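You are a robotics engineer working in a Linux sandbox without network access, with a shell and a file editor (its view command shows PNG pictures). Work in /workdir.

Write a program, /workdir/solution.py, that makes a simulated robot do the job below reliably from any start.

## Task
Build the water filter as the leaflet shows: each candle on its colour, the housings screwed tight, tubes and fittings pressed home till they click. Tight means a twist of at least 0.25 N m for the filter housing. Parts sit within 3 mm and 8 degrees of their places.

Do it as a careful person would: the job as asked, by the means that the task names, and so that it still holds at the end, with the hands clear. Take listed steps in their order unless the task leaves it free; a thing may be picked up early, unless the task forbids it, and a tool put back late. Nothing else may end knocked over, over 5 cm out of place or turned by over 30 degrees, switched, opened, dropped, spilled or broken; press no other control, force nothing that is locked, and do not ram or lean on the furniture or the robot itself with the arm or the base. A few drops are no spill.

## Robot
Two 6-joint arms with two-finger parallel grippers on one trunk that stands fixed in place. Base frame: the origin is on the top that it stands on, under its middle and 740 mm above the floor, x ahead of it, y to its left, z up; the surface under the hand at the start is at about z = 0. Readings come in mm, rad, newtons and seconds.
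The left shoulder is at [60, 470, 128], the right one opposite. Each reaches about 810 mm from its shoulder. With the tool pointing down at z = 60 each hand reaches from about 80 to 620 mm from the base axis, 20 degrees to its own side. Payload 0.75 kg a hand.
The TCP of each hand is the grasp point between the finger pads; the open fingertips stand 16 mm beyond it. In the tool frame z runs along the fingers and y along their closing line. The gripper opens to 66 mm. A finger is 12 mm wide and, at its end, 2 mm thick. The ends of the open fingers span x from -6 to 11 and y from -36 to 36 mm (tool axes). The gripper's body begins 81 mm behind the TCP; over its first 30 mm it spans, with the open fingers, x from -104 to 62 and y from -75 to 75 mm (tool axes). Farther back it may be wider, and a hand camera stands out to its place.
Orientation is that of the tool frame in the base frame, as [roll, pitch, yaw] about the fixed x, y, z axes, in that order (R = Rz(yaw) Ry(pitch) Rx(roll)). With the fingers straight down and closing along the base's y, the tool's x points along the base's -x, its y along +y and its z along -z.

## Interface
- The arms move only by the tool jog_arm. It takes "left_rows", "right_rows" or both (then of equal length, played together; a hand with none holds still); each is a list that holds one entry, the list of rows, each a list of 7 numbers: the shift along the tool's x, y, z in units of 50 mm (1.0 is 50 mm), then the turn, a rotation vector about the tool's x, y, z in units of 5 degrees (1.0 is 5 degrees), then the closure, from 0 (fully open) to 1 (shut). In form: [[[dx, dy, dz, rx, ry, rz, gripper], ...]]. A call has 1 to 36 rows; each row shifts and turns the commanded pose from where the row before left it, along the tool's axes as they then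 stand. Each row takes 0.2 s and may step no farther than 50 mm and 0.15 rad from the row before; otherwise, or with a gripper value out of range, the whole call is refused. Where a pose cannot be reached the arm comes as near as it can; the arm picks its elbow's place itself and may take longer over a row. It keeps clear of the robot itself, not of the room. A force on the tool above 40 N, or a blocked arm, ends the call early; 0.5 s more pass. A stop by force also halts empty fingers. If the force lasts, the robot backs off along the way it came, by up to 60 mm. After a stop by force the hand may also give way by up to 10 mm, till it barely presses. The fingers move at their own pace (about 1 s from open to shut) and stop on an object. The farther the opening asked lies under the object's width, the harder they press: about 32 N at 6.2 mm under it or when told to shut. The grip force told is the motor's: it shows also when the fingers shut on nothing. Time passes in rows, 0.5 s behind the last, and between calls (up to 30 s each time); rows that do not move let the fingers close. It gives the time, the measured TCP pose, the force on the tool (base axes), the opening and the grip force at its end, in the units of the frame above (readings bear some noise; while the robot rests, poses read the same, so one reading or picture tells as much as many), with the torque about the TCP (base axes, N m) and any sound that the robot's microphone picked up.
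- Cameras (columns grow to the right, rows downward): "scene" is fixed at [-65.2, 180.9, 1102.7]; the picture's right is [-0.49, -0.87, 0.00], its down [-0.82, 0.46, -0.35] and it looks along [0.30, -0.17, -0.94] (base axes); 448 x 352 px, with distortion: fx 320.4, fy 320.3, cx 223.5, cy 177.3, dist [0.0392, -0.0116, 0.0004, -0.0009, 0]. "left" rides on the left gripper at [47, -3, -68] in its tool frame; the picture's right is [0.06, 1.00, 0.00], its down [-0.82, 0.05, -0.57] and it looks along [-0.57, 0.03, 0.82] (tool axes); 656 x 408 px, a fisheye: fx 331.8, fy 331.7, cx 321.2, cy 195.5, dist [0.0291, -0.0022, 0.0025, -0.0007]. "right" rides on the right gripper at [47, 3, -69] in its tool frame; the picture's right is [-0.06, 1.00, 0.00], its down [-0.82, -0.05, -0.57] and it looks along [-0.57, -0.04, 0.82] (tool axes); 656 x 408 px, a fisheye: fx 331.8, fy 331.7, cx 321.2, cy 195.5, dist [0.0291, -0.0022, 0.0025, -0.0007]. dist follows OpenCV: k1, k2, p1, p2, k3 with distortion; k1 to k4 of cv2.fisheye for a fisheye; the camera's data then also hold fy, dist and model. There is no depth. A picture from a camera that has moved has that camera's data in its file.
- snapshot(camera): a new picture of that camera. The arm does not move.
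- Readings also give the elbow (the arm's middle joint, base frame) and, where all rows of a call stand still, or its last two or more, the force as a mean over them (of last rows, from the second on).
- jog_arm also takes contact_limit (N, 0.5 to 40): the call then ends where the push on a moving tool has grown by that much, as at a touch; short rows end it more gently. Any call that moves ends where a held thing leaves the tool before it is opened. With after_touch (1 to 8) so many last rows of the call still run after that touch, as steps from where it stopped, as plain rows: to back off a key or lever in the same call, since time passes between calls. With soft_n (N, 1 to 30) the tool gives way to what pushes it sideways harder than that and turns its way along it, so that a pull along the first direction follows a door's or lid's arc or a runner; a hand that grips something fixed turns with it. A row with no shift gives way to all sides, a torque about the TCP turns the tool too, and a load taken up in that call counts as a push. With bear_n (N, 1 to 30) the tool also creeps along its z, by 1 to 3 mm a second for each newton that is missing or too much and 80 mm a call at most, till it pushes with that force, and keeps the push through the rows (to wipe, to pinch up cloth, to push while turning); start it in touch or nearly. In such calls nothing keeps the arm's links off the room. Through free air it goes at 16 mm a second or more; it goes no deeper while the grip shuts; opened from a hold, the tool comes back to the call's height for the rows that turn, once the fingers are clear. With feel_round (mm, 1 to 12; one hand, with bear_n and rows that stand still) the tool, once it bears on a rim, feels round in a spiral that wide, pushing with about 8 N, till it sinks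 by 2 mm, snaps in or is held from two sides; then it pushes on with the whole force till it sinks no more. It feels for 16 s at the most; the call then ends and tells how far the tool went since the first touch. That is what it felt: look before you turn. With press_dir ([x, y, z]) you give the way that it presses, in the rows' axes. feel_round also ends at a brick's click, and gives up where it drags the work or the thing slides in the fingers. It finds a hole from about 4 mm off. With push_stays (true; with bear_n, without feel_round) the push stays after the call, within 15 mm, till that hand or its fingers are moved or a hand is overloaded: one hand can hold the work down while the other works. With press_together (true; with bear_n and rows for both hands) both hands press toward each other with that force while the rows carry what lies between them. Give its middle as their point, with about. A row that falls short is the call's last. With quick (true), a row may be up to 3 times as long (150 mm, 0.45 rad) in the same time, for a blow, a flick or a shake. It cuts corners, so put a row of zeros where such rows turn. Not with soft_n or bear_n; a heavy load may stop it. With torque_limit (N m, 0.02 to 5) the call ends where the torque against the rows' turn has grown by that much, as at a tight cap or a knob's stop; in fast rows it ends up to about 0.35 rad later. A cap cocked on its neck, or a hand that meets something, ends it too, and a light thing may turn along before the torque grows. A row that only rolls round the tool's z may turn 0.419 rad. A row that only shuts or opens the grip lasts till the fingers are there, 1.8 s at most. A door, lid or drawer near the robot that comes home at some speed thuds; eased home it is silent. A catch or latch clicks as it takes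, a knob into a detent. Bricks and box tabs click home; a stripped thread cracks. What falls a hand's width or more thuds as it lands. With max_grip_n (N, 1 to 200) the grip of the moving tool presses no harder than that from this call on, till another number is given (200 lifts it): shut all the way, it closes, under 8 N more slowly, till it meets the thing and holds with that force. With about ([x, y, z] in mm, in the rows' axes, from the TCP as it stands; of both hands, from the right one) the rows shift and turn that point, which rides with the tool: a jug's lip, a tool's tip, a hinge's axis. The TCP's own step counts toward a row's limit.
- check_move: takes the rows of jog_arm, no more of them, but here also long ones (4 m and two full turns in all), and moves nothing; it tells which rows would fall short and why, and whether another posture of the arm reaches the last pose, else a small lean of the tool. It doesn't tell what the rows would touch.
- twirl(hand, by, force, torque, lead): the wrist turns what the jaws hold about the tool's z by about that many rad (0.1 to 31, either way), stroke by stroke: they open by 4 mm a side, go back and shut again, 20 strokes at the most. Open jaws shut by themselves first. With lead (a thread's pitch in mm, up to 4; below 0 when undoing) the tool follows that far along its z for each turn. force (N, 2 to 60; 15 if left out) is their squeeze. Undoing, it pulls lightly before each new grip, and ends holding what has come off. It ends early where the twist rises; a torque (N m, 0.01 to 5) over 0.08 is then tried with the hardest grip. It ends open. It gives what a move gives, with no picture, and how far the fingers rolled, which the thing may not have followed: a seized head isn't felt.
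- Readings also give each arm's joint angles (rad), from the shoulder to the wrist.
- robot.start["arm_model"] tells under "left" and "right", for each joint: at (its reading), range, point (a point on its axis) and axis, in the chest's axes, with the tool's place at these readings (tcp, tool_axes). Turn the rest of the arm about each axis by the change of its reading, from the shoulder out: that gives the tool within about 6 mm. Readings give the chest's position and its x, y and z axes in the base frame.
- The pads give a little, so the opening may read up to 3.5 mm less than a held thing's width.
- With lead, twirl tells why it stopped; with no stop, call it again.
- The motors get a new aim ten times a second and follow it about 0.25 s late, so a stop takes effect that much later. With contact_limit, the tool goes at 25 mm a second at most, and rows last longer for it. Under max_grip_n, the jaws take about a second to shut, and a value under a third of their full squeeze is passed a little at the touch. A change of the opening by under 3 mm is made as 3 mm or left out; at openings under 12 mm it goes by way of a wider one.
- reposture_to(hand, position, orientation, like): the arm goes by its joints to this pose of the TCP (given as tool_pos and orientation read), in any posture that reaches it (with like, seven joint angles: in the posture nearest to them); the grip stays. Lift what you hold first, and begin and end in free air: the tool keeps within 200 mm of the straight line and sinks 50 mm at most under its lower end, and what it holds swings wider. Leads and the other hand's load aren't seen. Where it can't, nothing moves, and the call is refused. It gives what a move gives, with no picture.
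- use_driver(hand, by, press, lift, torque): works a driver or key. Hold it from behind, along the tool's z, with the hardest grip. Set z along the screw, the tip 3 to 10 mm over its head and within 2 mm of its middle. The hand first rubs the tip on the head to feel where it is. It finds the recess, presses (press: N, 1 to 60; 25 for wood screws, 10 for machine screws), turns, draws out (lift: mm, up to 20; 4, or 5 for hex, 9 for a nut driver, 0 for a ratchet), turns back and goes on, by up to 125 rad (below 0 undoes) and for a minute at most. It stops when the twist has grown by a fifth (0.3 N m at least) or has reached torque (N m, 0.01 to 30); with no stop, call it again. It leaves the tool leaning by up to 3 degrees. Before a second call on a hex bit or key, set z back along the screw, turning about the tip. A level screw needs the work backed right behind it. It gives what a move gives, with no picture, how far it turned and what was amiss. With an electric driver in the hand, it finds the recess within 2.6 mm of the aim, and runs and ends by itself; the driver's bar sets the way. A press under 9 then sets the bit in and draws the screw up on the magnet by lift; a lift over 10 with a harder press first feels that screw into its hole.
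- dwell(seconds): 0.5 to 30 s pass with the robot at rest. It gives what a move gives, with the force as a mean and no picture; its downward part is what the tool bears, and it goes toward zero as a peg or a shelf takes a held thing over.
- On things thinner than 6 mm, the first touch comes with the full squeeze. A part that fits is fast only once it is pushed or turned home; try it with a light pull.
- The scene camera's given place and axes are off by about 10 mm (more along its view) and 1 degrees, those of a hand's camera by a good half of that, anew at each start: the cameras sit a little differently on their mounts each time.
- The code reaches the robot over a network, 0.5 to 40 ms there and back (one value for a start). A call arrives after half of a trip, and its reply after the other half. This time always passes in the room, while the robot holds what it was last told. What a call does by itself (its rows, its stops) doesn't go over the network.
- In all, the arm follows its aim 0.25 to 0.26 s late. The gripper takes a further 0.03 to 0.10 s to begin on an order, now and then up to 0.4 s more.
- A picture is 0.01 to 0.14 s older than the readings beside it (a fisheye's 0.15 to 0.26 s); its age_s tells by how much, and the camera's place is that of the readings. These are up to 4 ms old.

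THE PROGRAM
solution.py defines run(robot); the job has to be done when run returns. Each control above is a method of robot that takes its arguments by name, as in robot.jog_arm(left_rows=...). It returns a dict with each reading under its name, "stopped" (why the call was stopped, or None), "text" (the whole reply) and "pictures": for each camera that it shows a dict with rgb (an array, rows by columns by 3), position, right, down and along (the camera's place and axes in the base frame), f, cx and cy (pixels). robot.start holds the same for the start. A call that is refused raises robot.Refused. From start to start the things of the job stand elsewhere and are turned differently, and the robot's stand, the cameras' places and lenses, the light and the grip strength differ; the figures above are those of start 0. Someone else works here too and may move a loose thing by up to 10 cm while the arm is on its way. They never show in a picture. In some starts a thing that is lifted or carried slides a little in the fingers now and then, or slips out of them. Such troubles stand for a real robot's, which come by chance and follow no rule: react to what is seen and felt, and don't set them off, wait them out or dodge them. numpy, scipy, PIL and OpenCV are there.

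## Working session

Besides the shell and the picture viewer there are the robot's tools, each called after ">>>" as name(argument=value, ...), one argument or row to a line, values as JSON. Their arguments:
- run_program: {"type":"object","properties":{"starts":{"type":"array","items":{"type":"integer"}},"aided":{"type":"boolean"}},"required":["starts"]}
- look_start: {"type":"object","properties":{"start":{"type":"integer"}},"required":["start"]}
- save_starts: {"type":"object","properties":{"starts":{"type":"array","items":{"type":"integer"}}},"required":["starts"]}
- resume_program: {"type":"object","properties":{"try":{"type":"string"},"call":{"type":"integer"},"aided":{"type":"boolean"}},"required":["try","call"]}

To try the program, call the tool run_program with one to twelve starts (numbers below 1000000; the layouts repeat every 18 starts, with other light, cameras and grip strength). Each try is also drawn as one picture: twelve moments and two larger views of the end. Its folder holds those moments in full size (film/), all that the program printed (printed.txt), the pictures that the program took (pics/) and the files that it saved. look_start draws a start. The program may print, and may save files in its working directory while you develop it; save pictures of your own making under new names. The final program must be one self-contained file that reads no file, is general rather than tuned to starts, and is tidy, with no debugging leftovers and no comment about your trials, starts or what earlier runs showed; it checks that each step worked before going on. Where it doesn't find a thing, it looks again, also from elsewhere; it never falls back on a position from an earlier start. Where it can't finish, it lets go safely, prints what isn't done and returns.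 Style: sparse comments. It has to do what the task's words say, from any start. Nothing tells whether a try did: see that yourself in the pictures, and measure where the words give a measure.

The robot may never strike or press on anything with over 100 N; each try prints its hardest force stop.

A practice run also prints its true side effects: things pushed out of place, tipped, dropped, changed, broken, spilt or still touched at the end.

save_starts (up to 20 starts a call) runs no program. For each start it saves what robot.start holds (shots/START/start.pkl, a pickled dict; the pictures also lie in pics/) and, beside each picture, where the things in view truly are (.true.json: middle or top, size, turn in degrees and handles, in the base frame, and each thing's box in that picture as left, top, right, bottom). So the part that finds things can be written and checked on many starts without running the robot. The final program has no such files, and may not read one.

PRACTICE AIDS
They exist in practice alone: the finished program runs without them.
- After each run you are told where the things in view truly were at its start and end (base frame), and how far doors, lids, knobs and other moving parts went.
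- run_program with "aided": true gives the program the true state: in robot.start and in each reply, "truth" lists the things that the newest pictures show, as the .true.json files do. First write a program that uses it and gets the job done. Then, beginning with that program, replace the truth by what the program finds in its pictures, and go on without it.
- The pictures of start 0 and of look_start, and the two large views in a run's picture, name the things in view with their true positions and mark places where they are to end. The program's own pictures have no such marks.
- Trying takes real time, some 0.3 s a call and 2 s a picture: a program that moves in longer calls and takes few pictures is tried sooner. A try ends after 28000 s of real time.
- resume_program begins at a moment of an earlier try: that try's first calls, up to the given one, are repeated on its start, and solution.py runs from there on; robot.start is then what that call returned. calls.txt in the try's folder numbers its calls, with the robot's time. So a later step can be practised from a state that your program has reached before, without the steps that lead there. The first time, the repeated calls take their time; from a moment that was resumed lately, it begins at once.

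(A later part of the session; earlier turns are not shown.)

```bash
cd /workdir; cat build.py; cat ed.py
```

```text
import sys,glob,base64
s=''.join(open(f).read() for f in sorted(glob.glob('/workdir/src/*.py')))
clean=''.join(l for l in s.splitlines(True) if not l.strip().startswith('log(') and not l.rstrip().endswith('#dev'))
open('/workdir/sol.py','w').write(s+'\ndef log(*a): pass\ndef nt(*a): pass\ndef dg(*a): pass\ndef noway(*a): pass\nimport sys\n')
if len(sys.argv)==1: s=clean
if len(sys.argv)>1:
    s+=open('/workdir/dev.py').read()
    for f in sys.argv[1:]:
        s+=open(f).read() if f.endswith('.py') else 'STATE = %r\n'%base64.b64encode(open(f,'rb').read())
open('/workdir/solution.py','w').write(s)
A,B,C,D,R,F=['/workdir/src/'+n for n in ('a_vision.py','b_kit.py','c_arm.py','d_calib.py','e_room.py','f_job.py')]
def sub(f,a,b):
    s=open(f).read(); assert s.count(a)==1,(f,s.count(a),a); open(f,'w').write(s.replace(a,b))
def between(f,a,z,b):
    s=open(f).read(); assert s.count(a)==1,(f,s.count(a),a); i=s.index(a); j=s.index(z,i+len(a)) if z else len(s); open(f,'w').write(s[:i]+b+s[j:])
```

```bash
cd /workdir && sed -n 1,400p src/f_job.py
```

```text
# ---------------------------------------------------------------- taking parts

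# How a part is held. low: height of the lowest fingertip on it; bite: from the fingertips to the middle of the contact;
# draw: the lift that frees it from its stand; leans: the best one first; spots: where the part's axis may lie in the tool.
Hold = namedtuple('Hold', 'low bite width opening draw yaws leans banks spots squeeze ease', defaults=((0,), ((3.75, 0),), 200, 14))
ROUND = range(-180, 180, 15)
ROLLED = [side + roll for side in (0, 180) for roll in (0, 18, -18, 36, -36)]
HOLDS = {
    'ring': Hold(-.4, 3, 3.6, 17, 10, (0, 15, -15, 30, -30, 180, 165, -165, 150, -150), (0, 8, -8),
                 spots=((3.75, 26.1), (3.75, -26.1)), squeeze=14, ease=3),
    'candle': Hold(50, 12, 36.5, 56, 10, ROUND, (0, 10, 20, 30, 40)),
    'bung': Hold(10.5, 4, 22.5, 38, 18, ROUND, (0, 15, -15, 25, -25, 35, -35)),
    'housing': Hold(66, 12, 53, 66, 10, ROUND, (0, 8, 16, 24), spots=((1, 0),)),
    'tube': Hold(39, 8, 9, 28, 26, (90, -90), (0, 10, 20, 30, 40), (0, 10, -10, 20, -20)),
    'gauge': Hold(27.5, 7, 39, 56, 26, ROUND, (0, 10, 20, 30, 40)),
    'elbow': Hold(25, 8, 15, 32, 26, (90, -90), (0, 10, 20, 30, 40)),
    'knob': Hold(4, 7, 26, 42, 10, range(-180, 180, 36), (-25, -35, -15, 0, 15, 25, 35), ease=20),
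    'spout': Hold(42, 8, 8, 30, 26, (-15, -5, -25), (42, 49), ease=7),
}
PLAY_IN_HAND = {'ring': spread(1, 3), 'tube': spread((1, .5, 1), (1.5, 2, 1.5)), 'spout': spread((3, .4, 3), (1, 4, 1))}
LYING = {
    'candle': [dict(low=low, opening=opening, yaws=ROLLED) for low in (50, 28, 8) for opening in (56, 44)],
    'housing': [dict(low=low, yaws=ROLLED) for low in (66, 45, 24)],
    'bung': [dict(opening=opening, yaws=ROLLED) for opening in (38, 30)],
    'knob': [dict(opening=opening, yaws=ROLLED) for opening in (42, 34)],
    'gauge': [dict(opening=opening, yaws=ROLLED) for opening in (56, 47)],
    'tube': [dict(low=24, bite=3, width=58.5, opening=66), dict(low=24, bite=3, spots=((3.75, 25), (3.75, -25)), ease=9)],
    'elbow': [dict(low=26, bite=5, width=30, opening=opening, spots=((3.75, -7 * side),), yaws=(90 - 90 * side,))
              for side in (1, -1) for opening in (48, 38)],
}

# How a part goes in. level: its foot when seated; entry: how far above that it meets its socket; top: where fingertips can
# press it; turns: those at which it fits; sure: how far it has to sink to be in; aside: from where its socket shows well;
# free: how far above its seat it is let go.
Socket = namedtuple('Socket', 'level entry top clicks turns sure aside free', defaults=(None, False, ROUND, 4.5, (0, 0), 0))
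SOCKETS = {
    'ring': Socket(30.8, 14, free=17),
    'candle': Socket(DISC, 12, (0, 11, 75)),
    'bung': Socket(109.8, 9, (0, 0, 18), sure=2),
    'housing': Socket(34, 94, aside=(-45, 0)),
    'tube': Socket(29, 19, (0, 0, 53.5), True, (0, 180)),
    'gauge': Socket(29, 19, (0, 0, 43), True, (0,)),
    'elbow': Socket(29, 19, (0, 0, 41), True, (0,), aside=(20, 6)),
    'knob': Socket(35.5, 11, (0, 0, 19), True),
    'spout': Socket(29, 19, None, True, (0,), aside=(7, -24)),
}
PITCH, TURNS, TIGHT = 3., 3., .6

# The leaflet: each part with its place on the head.
STEPS = [(name, shift(x, y, SOCKETS[name.split()[-1]].level) @ turn('z', 180 * (name == 'spout'))) for name, x, y in [
    *((colour + ' candle' if sort == 'candle' else sort, 0, y)
      for sort in ('ring', 'candle', 'bung', 'housing') for colour, y in BOSSES.items()),
    ('tube', NEAR_ROW, -45), ('tube', NEAR_ROW, 45), ('gauge', NEAR_ROW, 120), ('elbow', 0, 147.9),
    ('spout', 0, -147.9), ('knob', NEAR_ROW, -120)]]


Way = namedtuple('Way', 'effort hold G place')


def faces_right(part, off):
    """Whether a part is turned as the leaflet shows; the dial of a gauge is read only while it stands."""
    turns, unread = SOCKETS[part.sort].turns, part.sort == 'gauge' and part.model is not None
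    return turns is ROUND or not unread and any(abs(yaw_of(turn('z', yaw) @ off)) < 6 for yaw in turns)


def seats(part, place):
    """The turns in which a part may enter its socket. A fallen fitting can be stood there askew, to be turned afterwards."""
    more = {'gauge': ROUND, 'elbow': (45, -45, 135, -135)}.get(part.sort, ()) if part.fallen else ()
    turns = [turn('z', yaw) for yaw in (*SOCKETS[part.sort].turns, *more)]
    return [(0 if faces_right(part, T) else 20 + abs(yaw_of(T)) / 4, place @ T) for T in turns]


def heading_to(arm, point):
    return np.degrees(np.arctan2(*(point - arm.points[1])[1::-1]))


def grasp_pose(hold, yaw, lean, bank, spot):
    slant = np.radians(min(abs(lean), 90))
    height = hold.low + hold.bite * np.cos(slant) + 5 * np.sin(slant)
    return hand_at([0, 0, height], yaw, lean, bank) @ shift(-spot[0], -spot[1], hold.bite - 15)


def holds_for(part):
    hold = HOLDS[part.sort]
    if part.sort == 'ring' and part.fallen:
        return [hold._replace(yaws=ROUND, leans=(0, 12, -12), banks=(0, 15, -15, 35, -35), opening=13, ease=6)]
    if not part.fallen or tilt_of(part.T) < 20:
        return [hold]
    leans = (0, *(sign * lean for sign in (1, -1) for lean in (10, 20, 30, 35, 40, 45, 50, 60, 75, 90, 105, 120, 130, 140)))
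    level = hold._replace(yaws=(0, 180), leans=leans, banks=(0,))
    holds = [level._replace(**change) for change in LYING[part.sort]]
    if tilt_of(part.T) > 160:
        return [holds[0]._replace(yaws=range(-180, 180, 18), leans=(*leans, 160, -160, 180), low=FALLEN[part.name].middle - 5)]
    return holds + [hold] if tilt_of(part.T) < 45 else holds


def grasps(part, hold):
    """The tool's poses on a part, each with a penalty for its slant and for how much the ground shortens its bite."""
    for bank, lean, spot, yaw in product(hold.banks, hold.leans, hold.spots, hold.yaws):
        G, short = grasp_pose(hold, yaw, lean, bank, spot), 0.
        A = part.T @ G
        if A[2, 2] > -.55:
            continue
        if part.fallen:
            tips = apply(A, list(product((-1.2, 8.7), (-hold.width / 2, hold.width / 2), [15])))
            short = max(part.lowest(part.T) + .3 - tips[:, 2].min(), 0) / -A[2, 2]
        if short < hold.bite + 1:
            slant = min(((lean - hold.leans[0]) / hold.ease) ** 2, 15) + (bank / 10) ** 2 + (2 * short / hold.bite) ** 2
            yield G @ shift(z=-short), slant + (30 * A[2, 1] ** 2 + 20 / (hold.opening - hold.width) if part.fallen else 0)


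class Job:
    def __init__(self, robot):
        self.robot = robot
        self.right, self.left = Arm(robot, 'right'), Arm(robot, 'left')
        self.room = Room([self.right, self.left])
        self.loads = {self.right: None, self.left: None}
        self.busy = self.right

    def carry(self, arm):
        """Takes the held part over its socket. The spout stays higher till it is seen, as it can slide far in the fingers."""
        part = self.loads[arm]
        T = shift(z=SOCKETS[part.sort].entry + 18) @ self.room.head @ part.place @ inv(part.hold)
        travel(self.room, arm, raised(arm, T, T[2, 3] + 20) if part.sort == 'spout' else T, part)
        if part.sort == 'spout':
            self.see_hold(arm, arm.look())

    def park(self, arm):
        if self.loads[arm]:
            self.carry(arm)
        else:
            travel(self.room, arm, hand_at([280, np.sign(arm.points[0, 1]) * 400, 260]))

    def use(self, arm):
        if self.busy is not arm:
            self.park(self.busy)
        self.busy = arm

    def prepare(self):
        room, right, left = self.room, self.right, self.left
        left.unbend(hand_at([280, 400, 280]))
        right.unbend(hand_at([280, -400, 280]))
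        left.move(hand_at([280, 400, 280]))
        room.head = calibrate(right)
        right.closure, pictures = 0., []
        for spot, yaw, lean in (((160, -200, 235), 85, -12), ((330, -60, 225), 20, 12), ((350, -280, 230), 0, 15),
                                ((400, -420, 230), 0, 10), ((270, -400, 230), -85, 12), ((175, -343, 220), -90, 23)):
            right.move(hand_at(spot, yaw, lean), wait=1)
            pictures.append(right.look())
        right.move(hand_at([280, -400, 260]))
        room.wall = find_border(pictures[4:], -90, 450, 1000)[0]
        leaflet, length = find_border(pictures[1:4], 0, room.head[0, 3] + 70, LEAFLET + 15)
        room.leaflet = None if leaflet is None else (leaflet, max(LEAFLET - length / 2, length / 2))
        calibrate(left, room.head)
        left.closure = 0.
        for spot, yaw, lean in (((340, 200, 225), -60, 5), ((170, 180, 225), -60, 5)):
            left.move(hand_at(spot, yaw, lean), wait=1)
            pictures.append(left.look())
        left.move(hand_at([280, 400, 260]))
        for picture in pictures:
            room.update(picture)
        room.map_ground(pictures)
        return True

    def plan(self, arm, part, places, to_table=False):
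        """The best way to hold a part so that it can go to one of some places, each given with a penalty."""
        room, socket, posts, starts, ways, costs, bound = self.room, SOCKETS[part.sort], self.room.posts(part), [], [], {}, 400
        for hold in holds_for(part):
            wide, narrow = hand_points(hold.opening), hand_points(min(hold.width + 10, OPEN))
            for G, effort in grasps(part, hold):
                A = part.T @ G
                if to_table or G[2, 2] < -.6:
                    effort += 15 * sum(np.abs(to_vec(inv(A) @ T) / spread(8, 12)).max() < 1 for T in part.tried)
                    stops = [A, A @ shift(z=-50), part.slide @ A, shift(z=hold.draw + 15) @ part.slide @ A]
                    starts.append((effort + cost(room, arm, stops, wide, posts, bound - effort, part.fallen), hold, G, narrow))
        for effort, hold, G, hand in sorted(starts, key=lambda start: start[0]):
            for penalty, place in places:
                B = shift(z=socket.free) @ room.head @ place @ G
                key = (hold.width, *B[:3].round(2).flat)
                if effort + penalty < bound and B[2, 2] < -.6:
                    if key not in costs:
                        stops = [B, B @ shift(z=-40), shift(z=35 if to_table else socket.entry + 18) @ B]
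                        costs[key] = cost(room, arm, stops, hand, posts, bound - effort, to_table)
                    ways.append(Way(effort + penalty + costs[key], hold, G, place))
                    bound = min(bound, ways[-1].effort + 10)
        ways = {id(way.G): way for way in sorted(ways, key=lambda way: -way.effort)}.values()
        for way in sorted(ways, key=lambda way: way.effort)[:15]:
            if way.effort < bound and arm.may_go(part.T @ way.G) and arm.may_go(part.slide @ part.T @ way.G):
                return way
        return Way(np.inf, None, None, None)

    def look_at(self, arm, spot, *how, **more):
        """A picture of a spot, or none if the arm cannot get to see it."""
        arm.closure = 0.
        way = route(self.room, arm, vantage(self.room, arm, spot, *how, **more))
        if way is None:
            return []
        follow(arm, way)
        return [arm.look()]

    def search(self, arm, part):
        """Pictures of where a part or its like was last seen, then of the places round there, then of the whole table."""
        known = [other.T[:2, 3] for other in [part] + self.room.parts
                 if other.sort == part.sort and other.T is not None and not other.fitted]
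        last = known[0] if known else self.room.head[:2, 3]
        spots = sorted(product((430, 290, 150), range(-540, 200, 140)), key=lambda spot: np.linalg.norm(spot - last))
        for spot in [last + step for step in ((0, 0), (-80, 0), (80, 0), (0, 80), (0, -80))] + spots:
            yield from self.look_at(arm, spot, sought=part if part.lost else None)

    def find(self, arm, part):
        for k, picture in enumerate(self.search(arm, part)):
            if part in self.room.update(picture) or part.T is not None and part.moved and self.room.confirm(picture, part):
                return
            log(' not seen', self.robot.n)
            if part.moved and k == 2:
                break
            if k == 4:
                part.T = None
        part.lost = True
        raise Trouble('no %s stands ready' % part.name)

    def find_fallen(self, arm, part, place):
        """Seeks a part in any pose, and makes sure of it from several sides."""
        room, fallen, doubted = self.room, FALLEN[part.name], []
        for picture in self.search(arm, part):
            guesses = [found.T @ shift(z=fallen.middle) for found in room.sight_fallen(picture, part)]
            spots = [spot for spot in guesses if sum(apart(spot, other) < 25 for other in doubted) < 2]
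            log(' sought', self.robot.n, len(guesses), [T[:3, 3] for T in spots[:1]])
            if not spots:
                continue
            pictures = self.look_at(arm, spots[0][:3, 3], 200, sought=part)
            for _ in range(2):
                pictures += self.look_at(arm, spots[0][:3, 3], 180, 25, pictures, part)
            best = room.pin_down([picture] + pictures, part)
            log(' lies', self.robot.n, best.T[:3, 3], tilt_of(best.T), part.lowest(best.T), best.hits, best.tried, nt(self, part, best.T))
            if best.hits > max(.45 * best.tried, 70) and -6 < part.lowest(best.T) < 140:
                room.map_ground([picture] + pictures, fallen.colour)
                part.lies(best.T)
                part.see_turn((pictures + [picture])[0])
                off = inv(room.head @ place) @ part.T
                part.fitted = np.hypot(*off[:2, 3]) < 3.5 and off[2, 3] < 13 and tilt_of(off) < 25 and faces_right(part, off)
                part.place = place @ turn('z', yaw_of(off))
                return
            doubted.append(spots[0])
        raise Trouble('no %s is found' % part.name)

    def see_spout(self, arm, spout):
        """Only from straight above does the hook show which way it points."""
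        return any(self.room.confirm(picture, spout) for picture in self.look_at(arm, apply(spout.T, [0, 20, 0]), 330, -15))

    def track(self, arm, part, mm, degrees, needed=True):
        """Sees again where a part is that the hand is about to take."""
        sigma = spread((mm, mm, .5), (.3, .3, degrees if part.sort in ('tube', 'elbow', 'knob') else .01))
        middle = pose(p=part.T[:3, 3])
        if part.fallen:
            sigma, middle = spread((mm, mm, .3), (.3, .3, degrees / 3)), part.middle(part.T)
        model = placed(part.model or part.kind.model, inv(middle) @ part.T)
        picture = arm.look().behind(self.room.screens(part))
        found = refine(picture, model, middle, sigma, (2 * mm + 6, 10, 6, 3, 2), around(mm), .5)
        log(' track', self.robot.n, dg(inv(middle) @ found.T), found.hits, found.tried)
        if found.hits >= max((.25 if part.fallen else .33) * found.tried, 12):
            part.T = found.T @ inv(middle) @ part.T
            part.see_turn(picture)
        elif needed:
            raise Trouble('the %s is not where it was' % part.name)

    def grasp(self, arm, part, way):
        _, hold, G, place = way
        if G is None:
            raise Trouble('the %s cannot be reached' % part.name)
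        log(' plan', arm.side, round(way.effort), 'lean', round(tilt_of(G @ DOWN)), 'from', (part.T @ G)[:3, 2], 'to', (place @ G)[:3, 2], hold.width)
        arm.closure = 1 - hold.opening / OPEN
        part.tried.append(part.T @ G)
        travel(self.room, arm, part.T @ G @ shift(z=-50))
        self.track(arm, part, 7, 8)
        arm.reach(part.T @ G @ shift(z=-28), part.T @ G @ shift(z=-8), stride=12)
        self.track(arm, part, 2, 2, len(part.tried) < 2)
        if not (part.fallen and arm.move(part.T @ G, stride=2.5, contact_limit=25)):
            arm.settle(part.T @ G, within=1.3, height=.7, tries=5)
        pads = shift(3.75, 0, 15 - hold.bite)
        off = to_vec(inv(arm.tool @ pads) @ part.T @ G @ pads)
        log(' at', dg(from_vec(off)), arm.force)
        if np.linalg.norm(off[:3]) > 5:
            raise Trouble('the hand does not get to the %s' % part.name)
        part.hold, part.width, part.place = pads @ from_vec(off * [1, 0, 1, 0, 1, 0]) @ inv(G @ pads), hold.width, place
        part.fitted, part.moved, part.mishaps, part.source = False, True, 0, part.slide @ part.T
        self.loads[arm], arm.heard = part, ''
        arm.grip(0, max_grip_n=hold.squeeze)
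        log(' width', arm.width, arm.reply[arm.side + '_finger_force'])
        self.check_hold(arm)
        if part.slide[:3, 3].any():
            slide, part.slide = part.slide, np.eye(4)
            arm.reach(slide @ arm.tool, stride=7)

    def take(self, arm, part, way):
        self.grasp(arm, part, way)
        arm.reach(shift(z=way.hold.draw + 15) @ arm.tool, stride=8)
        self.check_hold(arm)

    def rests(self, arm, part):
        """Places on the bare table for a part, the better the more upright it is and the easier it is taken from there."""
        room, fitter = self.room, self.right if self.loads[self.right] in (None, part) else self.left
        fitter = arm if part.sort == 'gauge' else fitter
        hand, posts, places = hand_points(min(HOLDS[part.sort].opening + 10, OPEN)), room.posts(part), []

        def efforts(arm, spot, lean):
            poses = [hand_at(spot + 20 * UP, yaw, lean) for yaw in range(0, 360, 36)]
            return np.minimum([cost(room, arm, [T, T @ shift(z=-50)], hand, posts, 200, True) for T in poses], 200)

        spots = sorted(room.bare_spots(),
                       key=lambda bare: np.sort(efforts(fitter, bare[0], 45))[:4].mean() + min(efforts(arm, bare[0], 25)) - 3 * bare[1])
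        for (rank, (spot, _)), tilt in product(enumerate(spots[:1 + part.relays]), FALLEN[part.name].rests):
            slant = 0 if tilt == 180 and part.sort == 'candle' else tilt
            idle = (slant == 180) * (200 if rank < part.relays else 40 * part.relays)
            for (k, effort), face in product(enumerate(efforts(fitter, spot, slant % 180 / 2)), (0, 180) if part.sort in FLAT else ROLLED):
                T = turn('z', 36 * k) @ turn('y', -tilt) @ turn('z', face)
                T = pose(p=spot - [*part.middle(T)[:2, 3], part.lowest(T)]) @ T
                places.append((15 + 5 * rank + slant / 3 + idle + min(effort, 40 + effort / 20), inv(room.head) @ T))
        return sorted(places, key=lambda place: place[0])

    def lay_down(self, arm, part):
        """Puts the held part on the bare table, to take it afresh."""
        room, hand = self.room, hand_points(min(part.width + 12, OPEN))

        def effort(penalty, place):
            T = room.head @ place @ inv(part.hold)
            return penalty + cost(room, arm, [T, T @ shift(z=-40), shift(z=35) @ T], hand, room.posts(part), low=True)

        for _, place in sorted(self.rests(arm, part), key=lambda rest: effort(*rest))[:8]:
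            rest = room.head @ place
            way = route(room, arm, shift(z=35) @ rest @ inv(part.hold), part)
            if way:
                break
        log(' lay', self.robot.n, rest[:3, 3], tilt_of(rest))
        follow(arm, way)
        self.see_hold(arm, arm.look())
        arm.move(shift(z=12) @ rest @ inv(part.hold), rest @ inv(part.hold), stride=4, contact_limit=25)
        self.let_go(arm)
        part.fallen, part.relays, part.tried = True, part.relays + 1, part.tried[:1]
        self.recover(arm)

    def holds(self, arm):
        width = self.loads[arm].width
        return abs(arm.width - width) < min(4, .5 * width)

    def check_hold(self, arm):
        part = self.loads[arm]
        if not self.holds(arm):
            raise Trouble('the %s is not in the fingers' % part.name)
        part.T = arm.tool @ part.hold

    def see_hold(self, arm, picture):
        """Learns how the part lies in the fingers now; tells whether that could be made out."""
        self.check_hold(arm)
        part, pads = self.loads[arm], shift(4, 0, 7)
        model = placed(part.kind.whole or part.model or part.kind.model, inv(pads) @ part.hold)
        sigma = PLAY_IN_HAND.get(part.sort, spread((1, .3, 1), (.3, 2, .5)))
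        slips = [turn('y', sign * angle) for angle in (10, 22, 35, 48) for sign in (1, -1)]
        slips += [shift(x, 0, z) for x, z in ((0, 4), (4, 0), (-4, 0), (0, -4), (0, 9), (4, 5))]
        if part.sort == 'spout':
            slips += [pose(p=-way * part.hold[:3, 2]) @ turn('y', angle) for way in (7, 14, 21, 28) for angle in (0, -10, 10, -20)]
        found = refine(picture, model, arm.tool @ pads, sigma, (16, 10, 6, 3, 2), slips, .75)
        if found.hits < .6 * found.tried:
            slips += [turn(axis, angle) for axis in 'xz' for angle in (12, -12, 25, -25, 40, -40)]
            rolled = refine(picture, model, arm.tool @ pads, spread((3, 1, 3), 6), (24, 16, 10, 6, 3, 2), slips, .75)
            log(' rolled', self.robot.n, dg(inv(arm.tool @ pads) @ rolled.T), rolled.hits, rolled.tried, 'not', found.hits)
            found = rolled if rolled.hits > 1.25 * found.hits else found
        log(' hand', self.robot.n, dg(inv(arm.tool @ pads) @ found.T), found.hits, found.tried)
        clear = found.hits > .35 * found.tried
        if clear:
            part.hold = inv(arm.tool) @ found.T @ inv(pads) @ part.hold
        part.T = arm.tool @ part.hold
        return clear

    def see_head(self, picture, part):
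        """The head as it stands in this picture, which is truer close by than the arm's own reckoning."""
        room = self.room
        picture = picture.behind(room.screens(part) + ([] if part.sort == 'ring' else list(part.posts() + [0, 0, 1, 0, 0])))
        nudges = around(5) + around(12, 8)
        found = refine(picture, room.assembly, room.head, spread((3, 3, 1), (.15, .15, .5)), (14, 8, 5, 3, 2), nudges, .5)
        log(' head', dg(inv(room.head) @ found.T), found.hits, found.tried)
        if found.tried < 30:
            return room.head
        room.head_lost = found.hits < max((.2 if part.mishaps else .35) * found.tried, 15)
        if room.head_lost:
            raise Trouble('the head is not where it was')
        if apart(found.T @ part.place, room.head @ part.place) > 2.5 and found.hits > 50:
            room.move_head(found.T)
        return found.T

    def find_head_again(self, arm):
        room = self.room
        travel(room, arm, vantage(room, arm, apply(room.head, [-30, 100 * (arm is self.left), 0]), 370), self.loads[arm])
        picture = arm.look()
        nudges = [step @ turn('z', yaw) for k in range(7) for step in around(17 * k, max(6 * k, 1)) for yaw in (0, 8, -8)]
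        found = refine(picture, room.assembly, room.head, spread((15, 15, 1), (.2, .2, 6)), (16, 8, 4, 2), nudges, .5)
        log(' head again', self.robot.n, dg(inv(room.head) @ found.T), found.hits, found.tried)
        if found.hits > max(.3 * found.tried, 80):
```

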